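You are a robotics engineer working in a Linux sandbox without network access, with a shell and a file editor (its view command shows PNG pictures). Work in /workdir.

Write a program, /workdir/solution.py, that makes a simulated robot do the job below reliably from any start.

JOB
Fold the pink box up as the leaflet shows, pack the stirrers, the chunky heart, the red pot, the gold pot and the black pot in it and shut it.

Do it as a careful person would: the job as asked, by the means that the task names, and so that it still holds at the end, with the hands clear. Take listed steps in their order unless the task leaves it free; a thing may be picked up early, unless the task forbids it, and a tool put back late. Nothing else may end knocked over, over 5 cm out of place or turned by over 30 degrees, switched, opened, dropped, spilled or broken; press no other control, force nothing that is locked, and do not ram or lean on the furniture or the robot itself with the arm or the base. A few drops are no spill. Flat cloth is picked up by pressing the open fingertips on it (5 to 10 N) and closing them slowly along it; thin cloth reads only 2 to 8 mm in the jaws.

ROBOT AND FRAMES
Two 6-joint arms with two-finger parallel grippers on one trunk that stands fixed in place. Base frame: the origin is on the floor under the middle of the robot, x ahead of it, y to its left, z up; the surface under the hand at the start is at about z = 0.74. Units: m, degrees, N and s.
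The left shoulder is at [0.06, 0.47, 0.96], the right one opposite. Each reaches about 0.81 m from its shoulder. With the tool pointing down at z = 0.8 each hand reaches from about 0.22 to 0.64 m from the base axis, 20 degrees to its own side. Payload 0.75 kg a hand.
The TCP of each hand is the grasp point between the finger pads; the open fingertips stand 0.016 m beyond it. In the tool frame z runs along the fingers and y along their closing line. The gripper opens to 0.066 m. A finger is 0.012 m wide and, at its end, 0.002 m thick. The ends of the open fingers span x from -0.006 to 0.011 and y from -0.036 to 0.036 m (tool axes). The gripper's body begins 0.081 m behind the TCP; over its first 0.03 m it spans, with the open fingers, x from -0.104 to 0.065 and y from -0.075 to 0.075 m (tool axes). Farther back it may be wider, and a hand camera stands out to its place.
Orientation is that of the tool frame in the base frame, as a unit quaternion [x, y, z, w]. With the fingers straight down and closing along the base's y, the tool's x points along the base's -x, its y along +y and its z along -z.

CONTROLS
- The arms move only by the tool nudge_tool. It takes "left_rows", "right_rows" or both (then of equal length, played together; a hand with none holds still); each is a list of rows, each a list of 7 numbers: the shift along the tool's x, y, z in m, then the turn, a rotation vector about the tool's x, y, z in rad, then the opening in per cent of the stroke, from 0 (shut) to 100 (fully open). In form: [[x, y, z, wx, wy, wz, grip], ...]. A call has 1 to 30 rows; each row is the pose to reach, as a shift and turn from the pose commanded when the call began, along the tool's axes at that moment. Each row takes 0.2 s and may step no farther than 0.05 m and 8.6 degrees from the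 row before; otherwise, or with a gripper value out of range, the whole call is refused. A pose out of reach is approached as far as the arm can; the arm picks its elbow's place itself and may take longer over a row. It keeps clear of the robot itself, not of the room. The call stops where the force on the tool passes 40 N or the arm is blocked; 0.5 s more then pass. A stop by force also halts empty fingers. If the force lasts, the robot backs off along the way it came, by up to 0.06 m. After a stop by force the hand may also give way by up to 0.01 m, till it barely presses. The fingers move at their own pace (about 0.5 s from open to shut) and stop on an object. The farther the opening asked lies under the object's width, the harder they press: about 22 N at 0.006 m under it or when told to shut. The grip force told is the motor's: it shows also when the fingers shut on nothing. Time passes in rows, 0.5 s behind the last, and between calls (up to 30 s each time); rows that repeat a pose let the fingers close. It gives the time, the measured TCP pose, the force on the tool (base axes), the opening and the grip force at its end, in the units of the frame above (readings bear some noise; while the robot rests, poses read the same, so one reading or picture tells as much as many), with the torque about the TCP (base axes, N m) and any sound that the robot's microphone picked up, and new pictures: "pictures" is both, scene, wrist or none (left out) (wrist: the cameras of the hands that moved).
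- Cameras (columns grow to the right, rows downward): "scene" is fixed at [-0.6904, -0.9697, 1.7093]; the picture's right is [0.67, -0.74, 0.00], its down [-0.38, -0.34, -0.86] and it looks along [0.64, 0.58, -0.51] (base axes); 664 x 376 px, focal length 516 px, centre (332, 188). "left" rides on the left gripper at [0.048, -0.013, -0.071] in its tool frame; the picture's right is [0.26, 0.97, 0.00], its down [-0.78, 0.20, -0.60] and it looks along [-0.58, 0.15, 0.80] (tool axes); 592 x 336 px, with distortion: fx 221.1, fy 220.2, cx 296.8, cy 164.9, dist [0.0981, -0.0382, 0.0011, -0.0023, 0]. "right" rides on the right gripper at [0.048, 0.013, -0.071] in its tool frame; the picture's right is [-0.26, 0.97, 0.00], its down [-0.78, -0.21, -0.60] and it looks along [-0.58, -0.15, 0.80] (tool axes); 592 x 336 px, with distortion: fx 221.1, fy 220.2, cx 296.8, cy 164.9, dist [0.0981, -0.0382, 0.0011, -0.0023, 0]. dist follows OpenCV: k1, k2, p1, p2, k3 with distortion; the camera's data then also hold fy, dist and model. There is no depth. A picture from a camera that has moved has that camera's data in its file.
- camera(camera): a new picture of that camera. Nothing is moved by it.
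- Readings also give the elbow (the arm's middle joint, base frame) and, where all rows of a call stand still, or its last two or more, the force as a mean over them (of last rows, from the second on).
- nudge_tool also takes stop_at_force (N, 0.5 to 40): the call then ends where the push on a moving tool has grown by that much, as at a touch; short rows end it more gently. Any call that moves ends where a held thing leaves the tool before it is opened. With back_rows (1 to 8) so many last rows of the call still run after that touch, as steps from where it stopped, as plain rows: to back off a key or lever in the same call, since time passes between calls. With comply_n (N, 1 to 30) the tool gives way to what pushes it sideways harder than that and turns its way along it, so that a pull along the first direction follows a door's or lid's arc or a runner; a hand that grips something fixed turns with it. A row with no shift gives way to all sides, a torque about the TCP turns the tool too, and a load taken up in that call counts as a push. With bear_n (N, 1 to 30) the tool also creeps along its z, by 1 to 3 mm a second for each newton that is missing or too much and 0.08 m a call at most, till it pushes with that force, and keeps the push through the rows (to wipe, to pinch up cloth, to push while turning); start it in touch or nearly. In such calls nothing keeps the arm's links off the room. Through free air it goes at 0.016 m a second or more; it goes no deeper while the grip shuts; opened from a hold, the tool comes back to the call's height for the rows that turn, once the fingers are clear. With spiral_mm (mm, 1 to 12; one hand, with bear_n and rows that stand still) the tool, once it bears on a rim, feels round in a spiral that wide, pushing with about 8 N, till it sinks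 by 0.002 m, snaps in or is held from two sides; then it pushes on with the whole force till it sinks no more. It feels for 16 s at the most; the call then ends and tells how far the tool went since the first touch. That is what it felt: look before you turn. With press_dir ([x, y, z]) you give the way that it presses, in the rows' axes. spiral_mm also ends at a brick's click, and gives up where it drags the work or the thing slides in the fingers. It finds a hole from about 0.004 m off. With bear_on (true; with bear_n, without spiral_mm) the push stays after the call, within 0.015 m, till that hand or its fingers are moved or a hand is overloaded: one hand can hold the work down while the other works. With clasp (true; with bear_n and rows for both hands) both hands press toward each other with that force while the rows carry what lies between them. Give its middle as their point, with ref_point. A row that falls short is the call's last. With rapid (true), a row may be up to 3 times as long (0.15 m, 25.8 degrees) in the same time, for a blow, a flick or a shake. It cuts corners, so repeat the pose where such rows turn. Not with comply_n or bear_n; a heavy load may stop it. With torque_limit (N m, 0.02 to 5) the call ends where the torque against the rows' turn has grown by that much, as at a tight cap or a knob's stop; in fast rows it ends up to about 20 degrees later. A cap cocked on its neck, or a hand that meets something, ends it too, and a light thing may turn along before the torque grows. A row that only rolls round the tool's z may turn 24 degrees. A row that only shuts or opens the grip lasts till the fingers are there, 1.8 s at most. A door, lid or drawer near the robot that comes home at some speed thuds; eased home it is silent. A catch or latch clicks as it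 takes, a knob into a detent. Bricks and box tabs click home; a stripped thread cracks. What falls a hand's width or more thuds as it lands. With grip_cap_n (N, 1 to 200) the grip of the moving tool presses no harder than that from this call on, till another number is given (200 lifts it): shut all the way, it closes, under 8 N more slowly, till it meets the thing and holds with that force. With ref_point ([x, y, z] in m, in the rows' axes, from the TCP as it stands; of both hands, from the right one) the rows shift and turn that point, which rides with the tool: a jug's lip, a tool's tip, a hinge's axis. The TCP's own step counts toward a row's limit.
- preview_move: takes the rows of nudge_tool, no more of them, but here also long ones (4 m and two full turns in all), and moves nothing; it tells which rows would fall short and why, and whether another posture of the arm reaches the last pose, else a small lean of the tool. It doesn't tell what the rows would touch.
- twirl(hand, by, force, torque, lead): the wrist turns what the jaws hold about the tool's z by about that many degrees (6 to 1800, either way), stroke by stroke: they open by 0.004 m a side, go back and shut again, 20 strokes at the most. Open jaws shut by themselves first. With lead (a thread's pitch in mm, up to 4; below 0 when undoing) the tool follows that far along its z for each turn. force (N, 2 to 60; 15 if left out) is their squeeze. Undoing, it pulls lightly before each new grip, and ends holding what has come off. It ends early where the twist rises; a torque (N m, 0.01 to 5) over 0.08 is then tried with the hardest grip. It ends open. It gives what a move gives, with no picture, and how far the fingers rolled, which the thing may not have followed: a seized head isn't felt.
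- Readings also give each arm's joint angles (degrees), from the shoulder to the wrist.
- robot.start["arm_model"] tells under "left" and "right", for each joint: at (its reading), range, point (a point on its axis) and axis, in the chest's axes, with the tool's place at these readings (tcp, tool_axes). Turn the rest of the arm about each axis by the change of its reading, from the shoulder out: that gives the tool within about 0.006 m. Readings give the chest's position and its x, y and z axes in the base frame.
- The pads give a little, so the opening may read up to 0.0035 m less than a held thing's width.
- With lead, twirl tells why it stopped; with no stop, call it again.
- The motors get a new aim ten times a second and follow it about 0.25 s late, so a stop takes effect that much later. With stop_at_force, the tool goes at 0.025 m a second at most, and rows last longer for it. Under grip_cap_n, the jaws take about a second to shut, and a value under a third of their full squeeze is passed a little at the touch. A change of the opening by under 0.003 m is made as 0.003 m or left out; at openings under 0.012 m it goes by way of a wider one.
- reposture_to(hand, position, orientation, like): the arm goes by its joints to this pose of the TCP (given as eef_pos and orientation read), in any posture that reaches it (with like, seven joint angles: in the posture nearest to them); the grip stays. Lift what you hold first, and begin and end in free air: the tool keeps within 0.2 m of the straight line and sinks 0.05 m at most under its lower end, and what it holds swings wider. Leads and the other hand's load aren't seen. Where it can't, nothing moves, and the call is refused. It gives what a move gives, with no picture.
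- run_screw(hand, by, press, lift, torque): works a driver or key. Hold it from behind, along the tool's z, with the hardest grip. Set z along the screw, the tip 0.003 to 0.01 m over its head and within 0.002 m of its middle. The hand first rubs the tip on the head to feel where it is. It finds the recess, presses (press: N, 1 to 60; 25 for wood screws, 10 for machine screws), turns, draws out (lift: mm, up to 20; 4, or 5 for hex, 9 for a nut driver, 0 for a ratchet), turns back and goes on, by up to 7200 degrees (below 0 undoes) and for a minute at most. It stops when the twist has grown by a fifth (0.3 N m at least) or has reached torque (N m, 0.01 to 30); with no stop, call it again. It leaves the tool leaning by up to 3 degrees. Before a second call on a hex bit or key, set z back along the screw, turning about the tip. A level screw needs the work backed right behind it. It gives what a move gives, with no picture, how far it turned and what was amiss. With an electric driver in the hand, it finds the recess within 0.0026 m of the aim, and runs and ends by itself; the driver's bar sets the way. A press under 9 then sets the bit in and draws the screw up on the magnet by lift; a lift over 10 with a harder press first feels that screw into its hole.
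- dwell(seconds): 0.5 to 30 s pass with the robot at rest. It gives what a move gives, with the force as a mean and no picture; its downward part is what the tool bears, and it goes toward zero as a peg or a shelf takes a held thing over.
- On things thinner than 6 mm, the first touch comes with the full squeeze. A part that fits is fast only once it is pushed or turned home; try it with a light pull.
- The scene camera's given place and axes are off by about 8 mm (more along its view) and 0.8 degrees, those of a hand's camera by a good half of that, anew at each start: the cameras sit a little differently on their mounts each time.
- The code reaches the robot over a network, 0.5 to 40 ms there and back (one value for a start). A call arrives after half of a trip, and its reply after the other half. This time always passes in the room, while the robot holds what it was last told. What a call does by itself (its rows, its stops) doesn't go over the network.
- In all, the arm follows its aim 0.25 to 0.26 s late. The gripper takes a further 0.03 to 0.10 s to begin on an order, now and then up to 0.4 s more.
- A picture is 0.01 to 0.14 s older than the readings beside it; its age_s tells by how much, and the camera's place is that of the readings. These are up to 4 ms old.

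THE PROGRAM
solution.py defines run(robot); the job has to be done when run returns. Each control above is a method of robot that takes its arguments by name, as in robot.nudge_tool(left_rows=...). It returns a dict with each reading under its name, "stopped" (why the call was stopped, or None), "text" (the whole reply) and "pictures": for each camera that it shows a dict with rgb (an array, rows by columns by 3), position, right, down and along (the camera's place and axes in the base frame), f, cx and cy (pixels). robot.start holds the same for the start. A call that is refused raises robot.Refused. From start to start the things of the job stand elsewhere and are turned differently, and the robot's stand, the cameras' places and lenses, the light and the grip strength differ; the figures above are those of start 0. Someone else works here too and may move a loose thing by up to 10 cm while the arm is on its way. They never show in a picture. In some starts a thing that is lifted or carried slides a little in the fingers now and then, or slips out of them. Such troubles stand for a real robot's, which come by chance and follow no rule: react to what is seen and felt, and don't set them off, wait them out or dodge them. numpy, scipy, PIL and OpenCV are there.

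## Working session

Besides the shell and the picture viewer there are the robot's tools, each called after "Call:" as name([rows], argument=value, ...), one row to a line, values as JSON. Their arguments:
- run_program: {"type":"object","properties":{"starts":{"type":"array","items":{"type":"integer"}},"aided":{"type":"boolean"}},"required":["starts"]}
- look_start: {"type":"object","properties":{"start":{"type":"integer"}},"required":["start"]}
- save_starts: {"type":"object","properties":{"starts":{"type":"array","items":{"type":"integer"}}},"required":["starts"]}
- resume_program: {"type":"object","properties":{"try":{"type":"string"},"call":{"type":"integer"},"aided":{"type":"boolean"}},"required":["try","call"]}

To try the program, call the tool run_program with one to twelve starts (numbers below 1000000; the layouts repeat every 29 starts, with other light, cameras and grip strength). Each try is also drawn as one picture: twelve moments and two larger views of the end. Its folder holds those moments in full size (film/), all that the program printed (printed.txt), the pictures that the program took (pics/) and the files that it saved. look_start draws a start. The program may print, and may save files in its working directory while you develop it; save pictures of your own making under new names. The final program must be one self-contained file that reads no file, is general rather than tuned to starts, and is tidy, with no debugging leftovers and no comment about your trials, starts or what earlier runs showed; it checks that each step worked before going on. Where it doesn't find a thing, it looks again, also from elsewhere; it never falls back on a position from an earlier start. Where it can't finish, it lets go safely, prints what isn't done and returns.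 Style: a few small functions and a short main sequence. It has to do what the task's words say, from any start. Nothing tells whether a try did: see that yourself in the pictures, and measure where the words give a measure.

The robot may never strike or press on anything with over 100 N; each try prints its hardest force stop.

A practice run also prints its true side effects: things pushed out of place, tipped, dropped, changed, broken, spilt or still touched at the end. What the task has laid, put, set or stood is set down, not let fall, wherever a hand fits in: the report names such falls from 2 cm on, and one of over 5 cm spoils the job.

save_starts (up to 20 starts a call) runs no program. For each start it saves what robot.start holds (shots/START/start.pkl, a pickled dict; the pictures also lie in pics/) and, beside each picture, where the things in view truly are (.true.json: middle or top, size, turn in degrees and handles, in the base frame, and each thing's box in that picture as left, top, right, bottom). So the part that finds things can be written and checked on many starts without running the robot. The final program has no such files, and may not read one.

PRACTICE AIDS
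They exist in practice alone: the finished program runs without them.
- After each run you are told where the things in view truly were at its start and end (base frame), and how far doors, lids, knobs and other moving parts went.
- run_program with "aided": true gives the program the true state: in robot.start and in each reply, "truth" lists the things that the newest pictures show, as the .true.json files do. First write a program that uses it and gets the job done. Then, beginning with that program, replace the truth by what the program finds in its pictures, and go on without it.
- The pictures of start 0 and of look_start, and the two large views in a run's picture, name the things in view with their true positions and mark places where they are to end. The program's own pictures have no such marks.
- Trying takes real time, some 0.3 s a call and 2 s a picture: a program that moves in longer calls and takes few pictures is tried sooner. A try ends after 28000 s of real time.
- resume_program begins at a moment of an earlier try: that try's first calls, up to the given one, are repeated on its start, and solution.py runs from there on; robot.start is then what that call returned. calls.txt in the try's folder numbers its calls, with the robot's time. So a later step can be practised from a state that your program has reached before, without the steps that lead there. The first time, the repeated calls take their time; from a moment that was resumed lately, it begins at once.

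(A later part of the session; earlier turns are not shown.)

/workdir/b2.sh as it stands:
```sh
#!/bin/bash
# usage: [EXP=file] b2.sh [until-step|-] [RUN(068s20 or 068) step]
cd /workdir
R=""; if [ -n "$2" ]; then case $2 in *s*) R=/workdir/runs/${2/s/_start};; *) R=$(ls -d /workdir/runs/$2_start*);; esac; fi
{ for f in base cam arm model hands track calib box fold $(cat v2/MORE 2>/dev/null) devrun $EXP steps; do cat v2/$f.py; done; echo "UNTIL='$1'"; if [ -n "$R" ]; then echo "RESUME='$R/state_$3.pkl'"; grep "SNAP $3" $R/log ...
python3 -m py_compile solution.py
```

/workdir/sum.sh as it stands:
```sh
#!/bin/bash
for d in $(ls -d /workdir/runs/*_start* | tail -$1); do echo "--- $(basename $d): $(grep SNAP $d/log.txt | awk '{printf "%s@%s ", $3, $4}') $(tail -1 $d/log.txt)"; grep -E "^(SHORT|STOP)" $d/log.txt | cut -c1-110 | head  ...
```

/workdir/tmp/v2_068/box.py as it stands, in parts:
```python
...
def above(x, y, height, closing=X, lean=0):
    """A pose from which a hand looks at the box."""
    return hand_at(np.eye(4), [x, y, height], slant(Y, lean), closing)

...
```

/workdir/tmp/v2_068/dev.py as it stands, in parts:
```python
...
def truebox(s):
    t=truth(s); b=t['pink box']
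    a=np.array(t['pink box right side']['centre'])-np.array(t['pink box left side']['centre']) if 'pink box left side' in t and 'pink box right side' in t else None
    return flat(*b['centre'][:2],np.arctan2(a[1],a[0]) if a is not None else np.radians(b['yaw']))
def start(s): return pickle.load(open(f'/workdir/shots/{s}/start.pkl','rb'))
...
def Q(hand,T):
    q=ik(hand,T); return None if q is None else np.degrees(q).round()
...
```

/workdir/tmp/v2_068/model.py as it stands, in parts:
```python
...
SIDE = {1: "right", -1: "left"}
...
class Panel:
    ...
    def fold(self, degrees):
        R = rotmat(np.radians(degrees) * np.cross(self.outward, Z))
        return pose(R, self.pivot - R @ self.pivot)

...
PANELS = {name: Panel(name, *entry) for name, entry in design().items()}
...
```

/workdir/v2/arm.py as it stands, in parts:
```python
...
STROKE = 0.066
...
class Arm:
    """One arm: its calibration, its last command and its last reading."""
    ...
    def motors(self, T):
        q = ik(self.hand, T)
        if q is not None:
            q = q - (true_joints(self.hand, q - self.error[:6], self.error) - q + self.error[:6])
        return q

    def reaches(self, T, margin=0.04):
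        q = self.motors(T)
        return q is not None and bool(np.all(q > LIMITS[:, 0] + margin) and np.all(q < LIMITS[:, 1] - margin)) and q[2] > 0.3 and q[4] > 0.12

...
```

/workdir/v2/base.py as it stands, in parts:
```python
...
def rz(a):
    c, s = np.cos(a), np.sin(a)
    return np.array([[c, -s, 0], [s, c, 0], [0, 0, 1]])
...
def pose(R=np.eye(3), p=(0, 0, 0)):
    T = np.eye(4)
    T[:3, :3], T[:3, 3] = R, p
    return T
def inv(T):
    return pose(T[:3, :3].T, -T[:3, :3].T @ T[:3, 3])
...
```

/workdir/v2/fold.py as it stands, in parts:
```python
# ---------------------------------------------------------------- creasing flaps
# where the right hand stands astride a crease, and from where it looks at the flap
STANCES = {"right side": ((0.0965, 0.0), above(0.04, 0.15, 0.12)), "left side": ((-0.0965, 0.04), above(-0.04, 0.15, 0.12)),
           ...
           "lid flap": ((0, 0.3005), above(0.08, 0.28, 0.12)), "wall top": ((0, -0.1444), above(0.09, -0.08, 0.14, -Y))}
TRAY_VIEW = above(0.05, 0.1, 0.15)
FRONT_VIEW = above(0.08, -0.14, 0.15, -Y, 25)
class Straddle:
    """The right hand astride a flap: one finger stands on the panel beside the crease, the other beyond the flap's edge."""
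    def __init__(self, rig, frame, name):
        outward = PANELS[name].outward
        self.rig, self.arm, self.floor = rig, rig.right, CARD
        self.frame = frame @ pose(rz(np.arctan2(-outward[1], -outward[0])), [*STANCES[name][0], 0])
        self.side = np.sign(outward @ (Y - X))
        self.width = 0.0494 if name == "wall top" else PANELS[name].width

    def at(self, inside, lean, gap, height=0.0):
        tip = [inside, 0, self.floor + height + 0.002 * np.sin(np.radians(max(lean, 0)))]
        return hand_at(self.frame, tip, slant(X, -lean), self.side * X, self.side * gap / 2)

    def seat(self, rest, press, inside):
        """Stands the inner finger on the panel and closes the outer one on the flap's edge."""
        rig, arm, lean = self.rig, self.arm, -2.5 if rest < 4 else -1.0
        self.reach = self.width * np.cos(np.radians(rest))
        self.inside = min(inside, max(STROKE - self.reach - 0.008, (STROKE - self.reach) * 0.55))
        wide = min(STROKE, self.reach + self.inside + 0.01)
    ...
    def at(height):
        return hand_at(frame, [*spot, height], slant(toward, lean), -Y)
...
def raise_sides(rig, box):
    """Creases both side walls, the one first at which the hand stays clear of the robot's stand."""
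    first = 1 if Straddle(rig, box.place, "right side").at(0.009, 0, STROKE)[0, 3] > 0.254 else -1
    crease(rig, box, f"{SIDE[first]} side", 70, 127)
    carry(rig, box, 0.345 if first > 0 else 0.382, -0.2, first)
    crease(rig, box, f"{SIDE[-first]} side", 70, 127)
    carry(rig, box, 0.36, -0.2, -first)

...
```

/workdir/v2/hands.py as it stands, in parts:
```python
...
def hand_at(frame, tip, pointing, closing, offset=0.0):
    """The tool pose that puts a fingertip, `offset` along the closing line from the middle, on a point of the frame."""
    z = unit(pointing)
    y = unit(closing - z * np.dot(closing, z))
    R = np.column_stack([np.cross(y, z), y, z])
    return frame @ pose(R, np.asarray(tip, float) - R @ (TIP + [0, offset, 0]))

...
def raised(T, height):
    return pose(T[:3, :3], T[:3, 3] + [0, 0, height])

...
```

```bash
cd /workdir; python3 - <<'EOF'
p='v2/fold.py'; s=open(p).read()
a=s.index('# where the right hand stands'); b=s.index('TRAY_VIEW =')
s=s[:a]+'''# where the right hand may stand astride a crease, and from where it looks at the flap
STANCES = {"right side": [(0.0965, 0), (0.0965, 0.04), (0.0965, 0.07)], "left side": [(-0.0965, 0.04), (-0.0965, 0.07)],
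           "right lid wing": [(0.0924, 0.22)], "left lid wing": [(-0.0924, 0.24)], "lid flap": [(0, 0.3005)], "wall top": [(0, -0.1444)]}
VIEWS = {"right side": above(0.04, 0.15, 0.12), "left side": above(-0.04, 0.15, 0.12), "right lid wing": above(0.05, 0.29, 0.12),
         "left lid wing": above(-0.03, 0.29, 0.12), "lid flap": above(0.08, 0.28, 0.12), "wall top": above(0.09, -0.08, 0.14, -Y)}
'''+s[b:]
import re
s=re.sub(r'STANCES\[([^\[\]]*(?:\[s\][^\[\]]*)?)\]\[1\]',r'VIEWS[\1]',s)
s=s.replace('''        self.frame = frame @ pose(rz(np.arctan2(-outward[1], -outward[0])), [*STANCES[name][0], 0])
        self.side = np.sign(outward @ (Y - X))
        self.width = 0.0494 if name == "wall top" else PANELS[name].width
''','''        self.side = np.sign(outward @ (Y - X))
        self.width = 0.0494 if name == "wall top" else PANELS[name].width
        stances = [frame @ pose(rz(np.arctan2(-outward[1], -outward[0])), [*spot, 0]) for spot in STANCES[name]]
        self.ease, self.frame = max(((self.room(T) - 0.06 * i, T) for i, T in enumerate(stances)), key=lambda entry: entry[0])

    def room(self, stance):
        """How well, up to 1, a stance keeps the arm from being stretched and the hand from the robot's stand."""
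        self.frame = stance
        poses = self.at(0.009, 0, STROKE, 0.075), self.at(0.009, -2.5, STROKE), self.at(0.009, 44, 0.045)
        elbow = min(self.arm.motors(T)[2] if self.arm.reaches(T) else -9 for T in poses)
        return min(1, (elbow - 0.35) / 0.35, (poses[0][0, 3] - 0.255) / 0.02)
''')
s=s.replace('''    """Creases both side walls, the one first at which the hand stays clear of the robot's stand."""
    first = 1 if Straddle(rig, box.place, "right side").at(0.009, 0, STROKE)[0, 3] > 0.254 else -1''','''    """Creases the side wall that is easier to get at, and the other one after sliding the box to a good place."""
    first = max(SIDE, key=lambda s: Straddle(rig, box.place, f"{SIDE[s]} side").ease)''')
s=s.replace("0.345 if first > 0 else 0.382","0.345 if first > 0 else 0.39")
open(p,'w').write(s)
EOF
grep -n "STANCES\|VIEWS" v2/*.py | cut -c1-140; cat > tmp/r1.py <<'EOF'
exec(open('v2/dev.py').read())
class R: pass
for s in range(29):
    st=start(s); rig=R(); rig.left,rig.right=Arm('left',st),Arm('right',st); F=truebox(s); arm=rig.right
    hs=[Straddle(rig,F,f"{SIDE[k]} side") for k in SIDE]; k=int(hs[1].ease>hs[0].ease); h=hs[k]
    g=F@hand_at(np.eye(4), [(1-2*k) * 0.0965, 0.03, 0.026], -Z, X)
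    print(s,'near' if k==0 else 'far',round(h.ease,2),(inv(F)@h.frame)[1,3].round(2),Q('right',raised(g,.07))[2],round(g[0,3],3),end=' | ' if s%2==0 else '\n')
EOF
python3 tmp/r1.py; ./b2.sh -
```

```text
v2/fold.py:4:STANCES = {"right side": [(0.0965, 0), (0.0965, 0.04), (0.0965, 0.07)], "left side": [(-0.0965, 0.04), (-0.0965, 0.07)],
v2/fold.py:6:VIEWS = {"right side": above(0.04, 0.15, 0.12), "left side": above(-0.04, 0.15, 0.12), "right lid wing": above(0.05, 0.29, 0.12
v2/fold.py:19:        stances = [frame @ pose(rz(np.arctan2(-outward[1], -outward[0])), [*spot, 0]) for spot in STANCES[name]]
v2/fold.py:92:        frame = box.look(rig.right, VIEWS[name], *either(name, range(0, min(top, 110), 15)))
v2/fold.py:105:        frame = box.look(arm, VIEWS[f"{SIDE[s]} side"])
v2/fold.py:193:        box.look(rig.right, VIEWS["wall top"], *either("front wall", (0, 20, 40, 55)))
v2/fold.py:277:        box.look(rig.right, VIEWS["wall top"], closed, *sprung)
v2/fold.py:300:    frame = box.look(arm, VIEWS["right lid wing"])
0 near 1.0 -0.0 85.0 0.298 | 1 far 1.0 0.04 65.0 0.435
2 far 1.0 0.04 78.0 0.454 | 3 near 1.0 -0.0 80.0 0.3
4 near 1.0 0.0 90.0 0.332 | 5 near 1.0 -0.0 81.0 0.3
6 near 0.94 0.04 79.0 0.321 | 7 near 1.0 0.0 103.0 0.315
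8 far 1.0 0.04 82.0 0.403 | 9 near 1.0 -0.0 94.0 0.348
10 near 1.0 0.0 105.0 0.329 | 11 far 1.0 0.04 64.0 0.432
12 near 1.0 0.0 110.0 0.332 | 13 near 0.97 0.0 105.0 0.304
14 near 1.0 0.0 90.0 0.335 | 15 far 1.0 0.04 105.0 0.366
16 far 1.0 0.04 80.0 0.455 | 17 far 1.0 0.04 80.0 0.452
18 near 1.0 0.0 109.0 0.322 | 19 near 1.0 0.0 88.0 0.3
20 far 1.0 0.04 74.0 0.475 | 21 far 0.94 0.07 47.0 0.466
22 near 0.94 0.04 87.0 0.337 | 23 far 0.94 0.07 44.0 0.423
24 near 1.0 0.0 98.0 0.347 | 25 near 0.65 0.07 94.0 0.287
26 near 1.0 0.0 100.0 0.306 | 27 near 1.0 -0.0 99.0 0.297
28 near 1.0 0.0 100.0 0.348 | 
```

Call:
run_program(starts=[2,6,8,21,23,25], aided=true)

```text
start 2: the program ran to its end; ended at 1542 s after 767 calls; force stops 2, the hardest at 40 N; side effects: none; picture: runs/071_start2/film.png
truly, at the start (base frame, m): pink box middle [0.379, -0.1, 0.741], turned 153.0 degrees; stirrers middle [0.325, 0.311, 0.748], turned -90.0 degrees; pink box inside top [0.379, -0.102, 0.743], turned 153.0 degrees; chunky heart middle [0.402, 0.305, 0.749], turned -86.0 degrees; red pot middle [0.394, 0.149, 0.755], turned -108.0 degrees; gold pot middle [0.52, 0.116, 0.755], turned 116.0 degrees; black pot middle [0.525, 0.27, 0.755], turned 175.0 degrees; pink box right side middle [0.27, -0.046, 0.741], turned to 0.0 degrees (shut 90.0, open 0.0); pink box front wall middle [0.43, 0.0, 0.741], turned to -0.0 degrees (shut 90.0, open 0.0); pink box right front ear middle [0.321, 0.055, 0.741], turned to -0.0 degrees (shut 90.0, open 0.0); pink box wall top middle [0.443, 0.026, 0.741], turned to -0.0 degrees (shut 90.0, open 0.0); pink box inner wall middle [0.455, 0.051, 0.741], turned to -0.0 degrees (shut 90.0, open 0.0); pink box back wall middle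 [0.329, -0.201, 0.741], turned to -0.0 degrees (shut 90.0, open 0.0); pink box right back ear middle [0.22, -0.146, 0.741], turned to 0.0 degrees (shut 90.0, open 0.0); pink box left side middle [0.488, -0.155, 0.741], turned to 0.0 degrees (shut 90.0, open 0.0); pink box left front ear middle [0.539, -0.055, 0.741], turned to -0.0 degrees (shut 90.0, open 0.0)
truly, at the end (base frame, m): pink box back wall middle [0.382, -0.159, 0.767], turned to 87.7 degrees (shut 90.0, open 0.0); pink box lid middle [0.382, -0.078, 0.789], turned to 94.6 degrees (shut 90.0, open 0.0); pink box right lid wing middle [0.29, -0.076, 0.769], turned to 90.5 degrees (shut 90.0, open 0.0); pink box wall top middle [0.381, 0.012, 0.792], turned to 90.7 degrees (shut 90.0, open 0.0); pink box right side middle [0.285, -0.072, 0.767], turned to 89.7 degrees (shut 90.0, open 0.0); pink box front wall middle [0.381, 0.016, 0.767], turned to 89.4 degrees (shut 90.0, open 0.0); pink box inner wall middle [0.381, 0.009, 0.767], turned to 88.6 degrees (shut 90.0, open 0.0); pink box left side middle [0.478, -0.071, 0.767], turned to 89.7 degrees (shut 90.0, open 0.0); box leaflet middle [0.677, -0.13, 0.873], turned -84.0 degrees
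truly, parts that move: pink box right side turns from 90 (shut) to 0 (open) degrees: 0 at the start, 0 to 130.4 on the way, 89.7 at the end; pink box front wall turns from 90 (shut) to 0 (open) degrees: -0 at the start, -2.2 to 92.4 on the way, 89.4 at the end; pink box right front ear turns from 90 (shut) to 0 (open) degrees: -0 at the start, -0.6 to 148.1 on the way, 89.6 at the end; pink box wall top turns from 90 (shut) to 0 (open) degrees: -0 at the start, -0.2 to 94 on the way, 90.7 at the end; pink box inner wall turns from 90 (shut) to 0 (open) degrees: -0 at the start, -1 to 111.5 on the way, 88.6 at the end; pink box back wall turns from 90 (shut) to 0 (open) degrees: -0 at the start, -0.4 to 90.5 on the way, 87.7 at the end; pink box right back ear turns from 90 (shut) to 0 (open) degrees: 0 at the start, -0.7 to 148.2 on the way, 89.5 at the end; pink box left side turns from 90 (shut) to 0 (open) degrees: 0 at the start, 0 to 129.2 on the way, 89.7 at the end
ended

start 6: the program ran to its end; ended at 1450 s after 702 calls; force stops 0; side effects: none; picture: runs/071_start6/film.png
truly, at the start (base frame, m): pink box middle [0.418, -0.027, 0.741], turned 179.0 degrees; stirrers middle [0.563, 0.289, 0.748], turned -175.0 degrees; pink box inside top [0.418, -0.029, 0.743], turned 179.0 degrees; chunky heart middle [0.38, 0.311, 0.749], turned -162.0 degrees; red pot middle [0.3, 0.184, 0.755], turned 52.0 degrees; gold pot middle [0.284, 0.333, 0.755], turned -79.0 degrees; black pot middle [0.385, 0.194, 0.755], turned 39.0 degrees; pink box right side middle [0.296, -0.025, 0.741], turned to 0.0 degrees (shut 90.0, open 0.0); pink box right front ear middle [0.299, 0.088, 0.741], turned to -0.0 degrees (shut 90.0, open 0.0);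 pink box right back ear middle [0.294, -0.136, 0.741], turned to 0.0 degrees (shut 90.0, open 0.0); pink box front wall middle [0.421, 0.085, 0.741], turned to -0.0 degrees (shut 90.0, open 0.0); pink box wall top middle [0.421, 0.114, 0.741], turned to -0.0 degrees (shut 90.0, open 0.0); pink box inner wall middle [0.422, 0.142, 0.741], turned to -0.0 degrees (shut 90.0, open 0.0); pink box back wall middle [0.416, -0.139, 0.741], turned to -0.0 degrees (shut 90.0, open 0.0); pink box right lid wing middle [0.302, -0.247, 0.741], turned to 0.0 degrees (shut 90.0, open 0.0); pink box left side middle [0.54, -0.03, 0.741], turned to 0.0 degrees (shut 90.0, open 0.0)
truly, at the end (base frame, m): pink box middle [0.369, -0.068, 0.741], turned -180.0 degrees; pink box back wall middle [0.369, -0.155, 0.767], turned to 87.7 degrees (shut 90.0, open 0.0); pink box lid middle [0.369, -0.075, 0.789], turned to 94.6 degrees (shut 90.0, open 0.0); pink box wall top middle [0.369, 0.016, 0.793], turned to 90.3 degrees (shut 90.0, open 0.0); pink box right lid wing middle [0.277, -0.072, 0.769], turned to 90.0 degrees (shut 90.0, open 0.0); pink box right side middle [0.272, -0.068, 0.767], turned to 89.7 degrees (shut 90.0, open 0.0); pink box front wall middle [0.369, 0.019, 0.767], turned to 89.4 degrees (shut 90.0, open 0.0); pink box inner wall middle [0.369, 0.012, 0.767], turned to 88.9 degrees (shut 90.0, open 0.0); pink box left side middle [0.466, -0.067, 0.767], turned to 89.7 degrees (shut 90.0, open 0.0)
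truly, parts that move: pink box right side turns from 90 (shut) to 0 (open) degrees: 0 at the start, 0 to 133.9 on the way, 89.7 at the end; pink box right front ear turns from 90 (shut) to 0 (open) degrees: -0 at the start, -0.5 to 147.3 on the way, 89.6 at the end; pink box right back ear turns from 90 (shut) to 0 (open) degrees: 0 at the start, -0.4 to 147.9 on the way, 89.5 at the end; pink box front wall turns from 90 (shut) to 0 (open) degrees: -0 at the start, -2.4 to 94.7 on the way, 89.4 at the end; pink box wall top turns from 90 (shut) to 0 (open) degrees: -0 at the start, -0.1 to 94 on the way, 90.3 at the end; pink box inner wall turns from 90 (shut) to 0 (open) degrees: -0 at the start, -1 to 110.2 on the way, 88.9 at the end; pink box back wall turns from 90 (shut) to 0 (open) degrees: -0 at the start, -0.2 to 90.5 on the way, 87.7 at the end; pink box right lid wing turns from 90 (shut) to 0 (open) degrees: 0 at the start, 0 to 159.4 on the way, 90 at the end
ended

start 8: the program ran to its end; ended at 1745 s after 884 calls; force stops 3, the hardest at 40 N; side effects: none; picture: runs/071_start8/film.png
truly, at the start (base frame, m): pink box middle [0.33, -0.06, 0.741], turned 152.0 degrees; stirrers middle [0.371, 0.363, 0.748], turned -174.0 degrees; pink box inside top [0.33, -0.062, 0.743], turned 152.0 degrees; chunky heart middle [0.565, 0.283, 0.749], turned 124.0 degrees; red pot middle [0.477, 0.354, 0.755], turned -44.0 degrees; gold pot middle [0.345, 0.183, 0.755], turned -3.0 degrees; black pot middle [0.472, 0.25, 0.755], turned 11.0 degrees; pink box front wall middle [0.383, 0.039, 0.741], turned to -0.0 degrees (shut 90.0, open 0.0); pink box wall top middle [0.396, 0.065, 0.741], turned to -0.0 degrees (shut 90.0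, open 0.0); pink box inner wall middle [0.41, 0.09, 0.741], turned to -0.0 degrees (shut 90.0, open 0.0); pink box right front ear middle [0.275, 0.096, 0.741], turned to -0.0 degrees (shut 90.0, open 0.0); pink box right side middle [0.222, -0.003, 0.741], turned to 0.0 degrees (shut 90.0, open 0.0); pink box left front ear middle [0.491, -0.018, 0.741], turned to -0.0 degrees (shut 90.0, open 0.0); pink box left side middle [0.438, -0.117, 0.741], turned to 0.0 degrees (shut 90.0, open 0.0); pink box back wall middle [0.278, -0.159, 0.741], turned to -0.0 degrees (shut 90.0, open 0.0); pink box right back ear middle [0.17, -0.102, 0.741], turned to 0.0 degrees (shut 90.0, open 0.0)
truly, at the end (base frame, m): pink box wall top middle [0.369, 0.05, 0.793], turned to 88.1 degrees (shut 90.0, open 0.0); pink box back wall middle [0.378, -0.121, 0.767], turned to 87.7 degrees (shut 90.0, open 0.0); pink box front wall middle [0.369, 0.053, 0.767], turned to 89.5 degrees (shut 90.0, open 0.0); pink box inner wall middle [0.369, 0.046, 0.768], turned to 91.3 degrees (shut 90.0, open 0.0); pink box lid flap middle [0.369, 0.041, 0.765], turned to 84.9 degrees (shut 90.0, open 0.0); pink box lid middle [0.374, -0.041, 0.789], turned to 94.6 degrees (shut 90.0, open 0.0); pink box right lid wing middle [0.282, -0.043, 0.769], turned to 90.7 degrees (shut 90.0, open 0.0); pink box right side middle [0.277, -0.039, 0.767], turned to 89.7 degrees (shut 90.0, open 0.0); pink box left side middle [0.47, -0.028, 0.767], turned to 89.7 degrees (shut 90.0, open 0.0)
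truly, parts that move: pink box front wall turns from 90 (shut) to 0 (open) degrees: -0 at the start, -3.7 to 94.9 on the way, 89.5 at the end; pink box wall top turns from 90 (shut) to 0 (open) degrees: -0 at the start, -0.1 to 97.2 on the way, 88.1 at the end; pink box inner wall turns from 90 (shut) to 0 (open) degrees: -0 at the start, -1 to 121.6 on the way, 91.3 at the end; pink box right front ear turns from 90 (shut) to 0 (open) degrees: -0 at the start, -0.4 to 147.9 on the way, 89.6 at the end; pink box right side turns from 90 (shut) to 0 (open) degrees: 0 at the start, 0 to 132.8 on the way, 89.7 at the end; pink box left front ear turns from 90 (shut) to 0 (open) degrees: -0 at the start, -0.6 to 147 on the way, 89.6 at the end; pink box left side turns from 90 (shut) to 0 (open) degrees: 0 at the start, 0 to 126.7 on the way, 89.7 at the end; pink box back wall turns from 90 (shut) to 0 (open) degrees: -0 at the start, -1.3 to 90.5 on the way, 87.7 at the end
ended

start 21: the program ran to its end; ended at 1035 s after 939 calls; force stops 1, the hardest at 40 N; side effects: none; picture: runs/071_start21/film.png
truly, at the start (base frame, m): pink box middle [0.367, -0.062, 0.741], turned -170.0 degrees; stirrers middle [0.573, 0.274, 0.748], turned -46.0 degrees; pink box inside top [0.367, -0.063, 0.743], turned -170.0 degrees; chunky heart middle [0.314, 0.34, 0.749], turned -118.0 degrees; red pot middle [0.424, 0.228, 0.755], turned -118.0 degrees; gold pot middle [0.506, 0.387, 0.755], turned -175.0 degrees; black pot middle [0.434, 0.357, 0.755], turned 2.0 degrees; pink box right front ear middle [0.227, 0.029, 0.741], turned to -0.0 degrees (shut 90.0, open 0.0); pink box front wall middle [0.348, 0.049, 0.741], turned to -0.0 degrees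 (shut 90.0, open 0.0); pink box wall top middle [0.343, 0.078, 0.741], turned to -0.0 degrees (shut 90.0, open 0.0); pink box right side middle [0.246, -0.082, 0.741], turned to 0.0 degrees (shut 90.0, open 0.0); pink box inner wall middle [0.338, 0.106, 0.741], turned to -0.0 degrees (shut 90.0, open 0.0); pink box left front ear middle [0.468, 0.07, 0.741], turned to -0.0 degrees (shut 90.0, open 0.0); pink box right back ear middle [0.265, -0.192, 0.741], turned to 0.0 degrees (shut 90.0, open 0.0); pink box back wall middle [0.386, -0.172, 0.741], turned to -0.0 degrees (shut 90.0, open 0.0); pink box left side middle [0.487, -0.041, 0.741], turned to 0.0 degrees (shut 90.0, open 0.0)
truly, at the end (base frame, m): pink box middle [0.388, -0.082, 0.742], turned -178.0 degrees; stirrers middle [0.573, 0.274, 0.748], turned -46.0 degrees; pink box inside top [0.388, -0.083, 0.743], turned -178.0 degrees; chunky heart middle [0.314, 0.34, 0.749], turned -118.0 degrees; red pot middle [0.424, 0.228, 0.755], turned -118.0 degrees; gold pot middle [0.506, 0.387, 0.755], turned -175.0 degrees; black pot middle [0.434, 0.357, 0.755], turned 2.0 degrees; pink box right front ear middle [0.312, 0.001, 0.772], turned to 86.0 degrees (shut 90.0, open 0.0); pink box inner wall middle [0.385, 0.013, 0.798], turned to 73.4 degrees (shut 90.0, open 0.0); pink box wall top middle [0.384, 0.037, 0.785], turned to 33.5 degrees (shut 90.0, open 0.0); pink box right side middle [0.286, -0.085, 0.767], turned to 78.2 degrees (shut 90.0, open 0.0); pink box front wall middle [0.384, 0.021, 0.762], turned to 52.2 degrees (shut 90.0, open 0.0); pink box left front ear middle [0.458, 0.006, 0.772], turned to 85.7 degrees (shut 90.0, open 0.0); pink box right back ear middle [0.317, -0.169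, 0.772], turned to 86.3 degrees (shut 90.0, open 0.0); pink box left side middle [0.489, -0.078, 0.767], turned to 78.6 degrees (shut 90.0, open 0.0); pink box back wall middle [0.392, -0.194, 0.742], turned to -0.0 degrees (shut 90.0, open 0.0)
truly, parts that move: pink box right front ear turns from 90 (shut) to 0 (open) degrees: -0 at the start, -1.4 to 148.6 on the way, 86 at the end; pink box front wall turns from 90 (shut) to 0 (open) degrees: -0 at the start, -1.8 to 91.2 on the way, 52.2 at the end; pink box wall top turns from 90 (shut) to 0 (open) degrees: -0 at the start, -0.1 to 60 on the way, 33.5 at the end; pink box right side turns from 90 (shut) to 0 (open) degrees: 0 at the start, 0 to 132.2 on the way, 78.2 at the end; pink box inner wall turns from 90 (shut) to 0 (open) degrees: -0 at the start, -1.2 to 124.4 on the way, 73.4 at the end; pink box left front ear turns from 90 (shut) to 0 (open) degrees: -0 at the start, -0.3 to 146.6 on the way, 85.7 at the end; pink box right back ear turns from 90 (shut) to 0 (open) degrees: 0 at the start, -1.4 to 147.8 on the way, 86.3 at the end; pink box back wall turns from 90 (shut) to 0 (open) degrees: -0 at the start, -2.3 to 0.5 on the way, -0 at the end
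ep(rig, box)
    ~~~~^^^^^^^^^^
  File "solution.py", line 1006, in roll_inner
    raise Trouble("the inner wall's tabs do not click home")
<run_path>.Trouble: the inner wall's tabs do not click home

start 23: the program ran to its end; ended at 1674 s after 837 calls; force stops 1, the hardest at 40 N; side effects: none; picture: runs/071_start23/film.png
truly, at the start (base frame, m): pink box middle [0.323, -0.031, 0.741], turned -162.0 degrees; stirrers middle [0.295, 0.382, 0.748], turned 143.0 degrees; pink box inside top [0.323, -0.033, 0.743], turned -162.0 degrees; chunky heart middle [0.417, 0.205, 0.749], turned 7.0 degrees; red pot middle [0.348, 0.23, 0.755], turned 169.0 degrees; gold pot middle [0.281, 0.216, 0.755], turned 59.0 degrees; black pot middle [0.509, 0.165, 0.755], turned 74.0 degrees; pink box front wall middle [0.288, 0.076, 0.741], turned to -0.0 degrees (shut 90.0, open 0.0); pink box wall top middle [0.279, 0.103, 0.741], turned to -0.0 degrees (shut 90.0, open 0.0); pink box right side middle [0.207, -0.069, 0.741], turned to 0.0 degrees (shut 90.0, open 0.0); pink box inner wall middle [0.271, 0.13, 0.741], turned to -0.0 degrees (shut 90.0, open 0.0); pink box left side middle [0.439, 0.007, 0.741], turned to 0.0 degrees (shut 90.0, open 0.0); pink box left front ear middle [0.404, 0.114, 0.741], turned to -0.0 degrees (shut 90.0, open 0.0); pink box back wall middle [0.358, -0.138, 0.741], turned to -0.0 degrees (shut 90.0, open 0.0); pink box right back ear middle [0.241, -0.175, 0.741], turned to 0.0 degrees (shut 90.0, open 0.0); pink box left back ear middle [0.473, -0.1, 0.741], turned to 0.0 degrees (shut 90.0, open 0.0)
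truly, at the end (base frame, m): pink box middle [0.375, -0.07, 0.741], turned -180.0 degrees; pink box back wall middle [0.375, -0.157, 0.767], turned to 87.7 degrees (shut 90.0, open 0.0); pink box lid middle [0.375, -0.077, 0.789], turned to 94.6 degrees (shut 90.0, open 0.0); pink box wall top middle [0.375, 0.014, 0.793], turned to 89.2 degrees (shut 90.0, open 0.0); pink box right lid wing middle [0.284, -0.075, 0.769], turned to 91.1 degrees (shut 90.0, open 0.0); pink box right side middle [0.278, -0.07, 0.767], turned to 89.7 degrees (shut 90.0, open 0.0); pink box front wall middle [0.375, 0.017, 0.767], turned to 89.4 degrees (shut 90.0, open 0.0); pink box inner wall middle [0.375, 0.01, 0.768], turned to 90.0 degrees (shut 90.0, open 0.0); pink box left side middle [0.472, -0.07, 0.767], turned to 89.7 degrees (shut 90.0, open 0.0)
truly, parts that move: pink box front wall turns from 90 (shut) to 0 (open) degrees: -0 at the start, -1.8 to 98.2 on the way, 89.4 at the end; pink box wall top turns from 90 (shut) to 0 (open) degrees: -0 at the start, -0.1 to 93.8 on the way, 89.2 at the end; pink box right side turns from 90 (shut) to 0 (open) degrees: 0 at the start, 0 to 125.8 on the way, 89.7 at the end; pink box inner wall turns from 90 (shut) to 0 (open) degrees: -0 at the start, -0.7 to 114.4 on the way, 90 at the end; pink box left side turns from 90 (shut) to 0 (open) degrees: 0 at the start, 0 to 132.3 on the way, 89.7 at the end; pink box left front ear turns from 90 (shut) to 0 (open) degrees: -0 at the start, -0.4 to 147 on the way, 89.6 at the end; pink box back wall turns from 90 (shut) to 0 (open) degrees: -0 at the start, -0.2 to 90.5 on the way, 87.7 at the end; pink box right back ear turns from 90 (shut) to 0 (open) degrees: 0 at the start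, 0 to 148.5 on the way, 89.5 at the end
ended

start 25: the program ran to its end; ended at 1467 s after 699 calls; force stops 1, the hardest at 40 N; side effects: none; picture: runs/071_start25/film.png
truly, at the start (base frame, m): pink box middle [0.377, -0.043, 0.741], turned -170.0 degrees; stirrers middle [0.579, 0.313, 0.748], turned -80.0 degrees; pink box inside top [0.378, -0.045, 0.743], turned -170.0 degrees; chunky heart middle [0.443, 0.277, 0.749], turned -122.0 degrees; red pot middle [0.353, 0.252, 0.755], turned -69.0 degrees; gold pot middle [0.283, 0.216, 0.755], turned -89.0 degrees; black pot middle [0.57, 0.146, 0.755], turned -161.0 degrees; pink box right side middle [0.257, -0.065, 0.741], turned to 0.0 degrees (shut 90.0, open 0.0); pink box right front ear middle [0.237, 0.046, 0.741], turned to -0.0 degrees (shut 90.0, open 0.0); pink box front wall middle [0.357, 0.067, 0.741], turned to -0.0 degrees (shut 90.0, open 0.0); pink box wall top middle [0.352, 0.096, 0.741], turned to -0.0 degrees (shut 90.0, open 0.0); pink box inner wall middle [0.347, 0.124, 0.741], turned to -0.0 degrees (shut 90.0, open 0.0); pink box right back ear middle [0.277, -0.175, 0.741], turned to 0.0 degrees (shut 90.0, open 0.0); pink box back wall middle [0.397, -0.154, 0.741], turned to -0.0 degrees (shut 90.0, open 0.0); pink box left side middle [0.498, -0.021, 0.741], turned to 0.0 degrees (shut 90.0, open 0.0); pink box left front ear middle [0.477, 0.089, 0.741], turned to -0.0 degrees (shut 90.0, open 0.0)
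truly, at the end (base frame, m): pink box back wall middle [0.375, -0.153, 0.767], turned to 87.7 degrees (shut 90.0, open 0.0); pink box lid middle [0.376, -0.073, 0.789], turned to 94.6 degrees (shut 90.0, open 0.0); pink box right lid wing middle [0.284, -0.07, 0.769], turned to 89.6 degrees (shut 90.0, open 0.0); pink box wall top middle [0.376, 0.018, 0.793], turned to 90.1 degrees (shut 90.0, open 0.0); pink box right side middle [0.279, -0.065, 0.767], turned to 89.7 degrees (shut 90.0, open 0.0); pink box front wall middle [0.376, 0.021, 0.767], turned to 89.4 degrees (shut 90.0, open 0.0); pink box inner wall middle [0.376, 0.014, 0.767], turned to 89.3 degrees (shut 90.0, open 0.0); pink box left side middle [0.472, -0.066, 0.767], turned to 89.7 degrees (shut 90.0, open 0.0)
truly, parts that move: pink box right side turns from 90 (shut) to 0 (open) degrees: 0 at the start, 0 to 129.1 on the way, 89.7 at the end; pink box right front ear turns from 90 (shut) to 0 (open) degrees: -0 at the start, -0.7 to 147.2 on the way, 89.6 at the end; pink box front wall turns from 90 (shut) to 0 (open) degrees: -0 at the start, -2.7 to 90.9 on the way, 89.4 at the end; pink box wall top turns from 90 (shut) to 0 (open) degrees: -0 at the start, -0.1 to 94 on the way, 90.1 at the end; pink box inner wall turns from 90 (shut) to 0 (open) degrees: -0 at the start, -1.1 to 111.5 on the way, 89.3 at the end; pink box right back ear turns from 90 (shut) to 0 (open) degrees: 0 at the start, 0 to 148.3 on the way, 89.5 at the end; pink box back wall turns from 90 (shut) to 0 (open) degrees: -0 at the start, -1.1 to 90.5 on the way, 87.7 at the end; pink box left side turns from 90 (shut) to 0 (open) degrees: 0 at the start, 0 to 136.2 on the way, 89.7 at the end
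ended
```

```bash
cd /workdir; ./sum.sh 6 6
```

```text
--- 071_start2: raise_sides@28 fold_ears@155 raise_front@219 roll_inner@254 crease_lid@397 raise_back@609 pack@628 shut@732 end@767  real 790 cpu 81
STOP 289 stopped in row 3 (left hand): the held thing left the tool; the commanded pose is now the 
STOP 293 stopped in row 2 (left hand): the held thing left the tool; the commanded pose is now the 
SHORT 386 ["right hand out of reach, approached as far as the arm can: row 3 (row 3: the arm would meet the ro
STOP 503 stopped in row 11 (right hand): the force on the tool passed its limit at 40 N (the readin
STOP 517 stopped in row 13 (right hand): the force on the tool passed its limit at 40 N (the readin
STOP 579 stopped in row 3 (right hand): the held thing left the tool; the commanded pose is now the
--- 071_start21: raise_sides@28 fold_ears@169 raise_front@232 roll_inner@267  real 540 cpu 33
STOP 139 stopped in row 24 (right hand): the force on the tool passed its limit at 40 N (the readin
STOP 297 stopped in row 6 (left hand): the held thing left the tool; the commanded pose is now the 
STOP 302 stopped in row 5 (left hand): the held thing left the tool; the commanded pose is now the 
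STOP 306 stopped in row 2 (left hand): the held thing left the tool; the commanded pose is now the 
STOP 311 stopped in row 6 (left hand): the held thing left the tool; the commanded pose is now the 
STOP 312 stopped (left hand): the held thing left the tool; the commanded pose is now the measured 
<run_path>.Trouble: the inner wall's tabs do not click home
--- 071_start23: raise_sides@28 fold_ears@168 raise_front@232 roll_inner@267 crease_lid@454 raise_back@639 pack@658 shut@802 end@837  real 892 cpu 101
SHORT 102 ["right hand out of reach, approached as far as the arm can: row 2 (row 2: the arm would meet the ro
STOP 336 stopped in row 5 (left hand): the held thing left the tool; the commanded pose is now the 
STOP 343 stopped in row 5 (left hand): the held thing left the tool; the commanded pose is now the 
STOP 348 stopped in row 6 (left hand): the held thing left the tool; the commanded pose is now the 
STOP 374 stopped in row 3 (left hand): the held thing left the tool; the commanded pose is now the 
STOP 420 stopped in row 5 (left hand): the held thing left the tool; the commanded pose is now the 
--- 071_start25: raise_sides@28 fold_ears@166 raise_front@230 roll_inner@265 crease_lid@324 raise_back@523 pack@542 shut@664 end@699  real 722 cpu 82
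STOP 296 stopped in row 5 (left hand): the held thing left the tool; the commanded pose is now the 
STOP 457 stopped in row 23 (right hand): the force on the tool passed its limit at 40 N (the readin
--- 071_start6: raise_sides@28 fold_ears@179 raise_front@243 roll_inner@294 crease_lid@356 raise_back@540 pack@559 shut@667 end@702  real 748 cpu 81
STOP 41 stopped in row 3 (right hand): the held thing left the tool; the commanded pose is now the
--- 071_start8: raise_sides@30 fold_ears@176 raise_front@239 roll_inner@274 crease_lid@509 raise_back@707 pack@734 shut@849 end@884  real 911 cpu 101
SHORT 27 ["right hand out of reach, approached as far as the arm can: row 8 (row 8: the arm would meet the rob
STOP 73 stopped in row 3 (right hand): the held thing left the tool; the commanded pose is now the
STOP 116 stopped in row 3 (right hand): the held thing left the tool; the commanded pose is now the
STOP 136 stopped in row 2 (right hand): the force on the tool passed its limit at 40 N (the reading
STOP 321 stopped in row 4 (left hand): the held thing left the tool; the commanded pose is now the 
STOP 324 stopped in row 4 (left hand): the held thing left the tool; the commanded pose is now the 
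```

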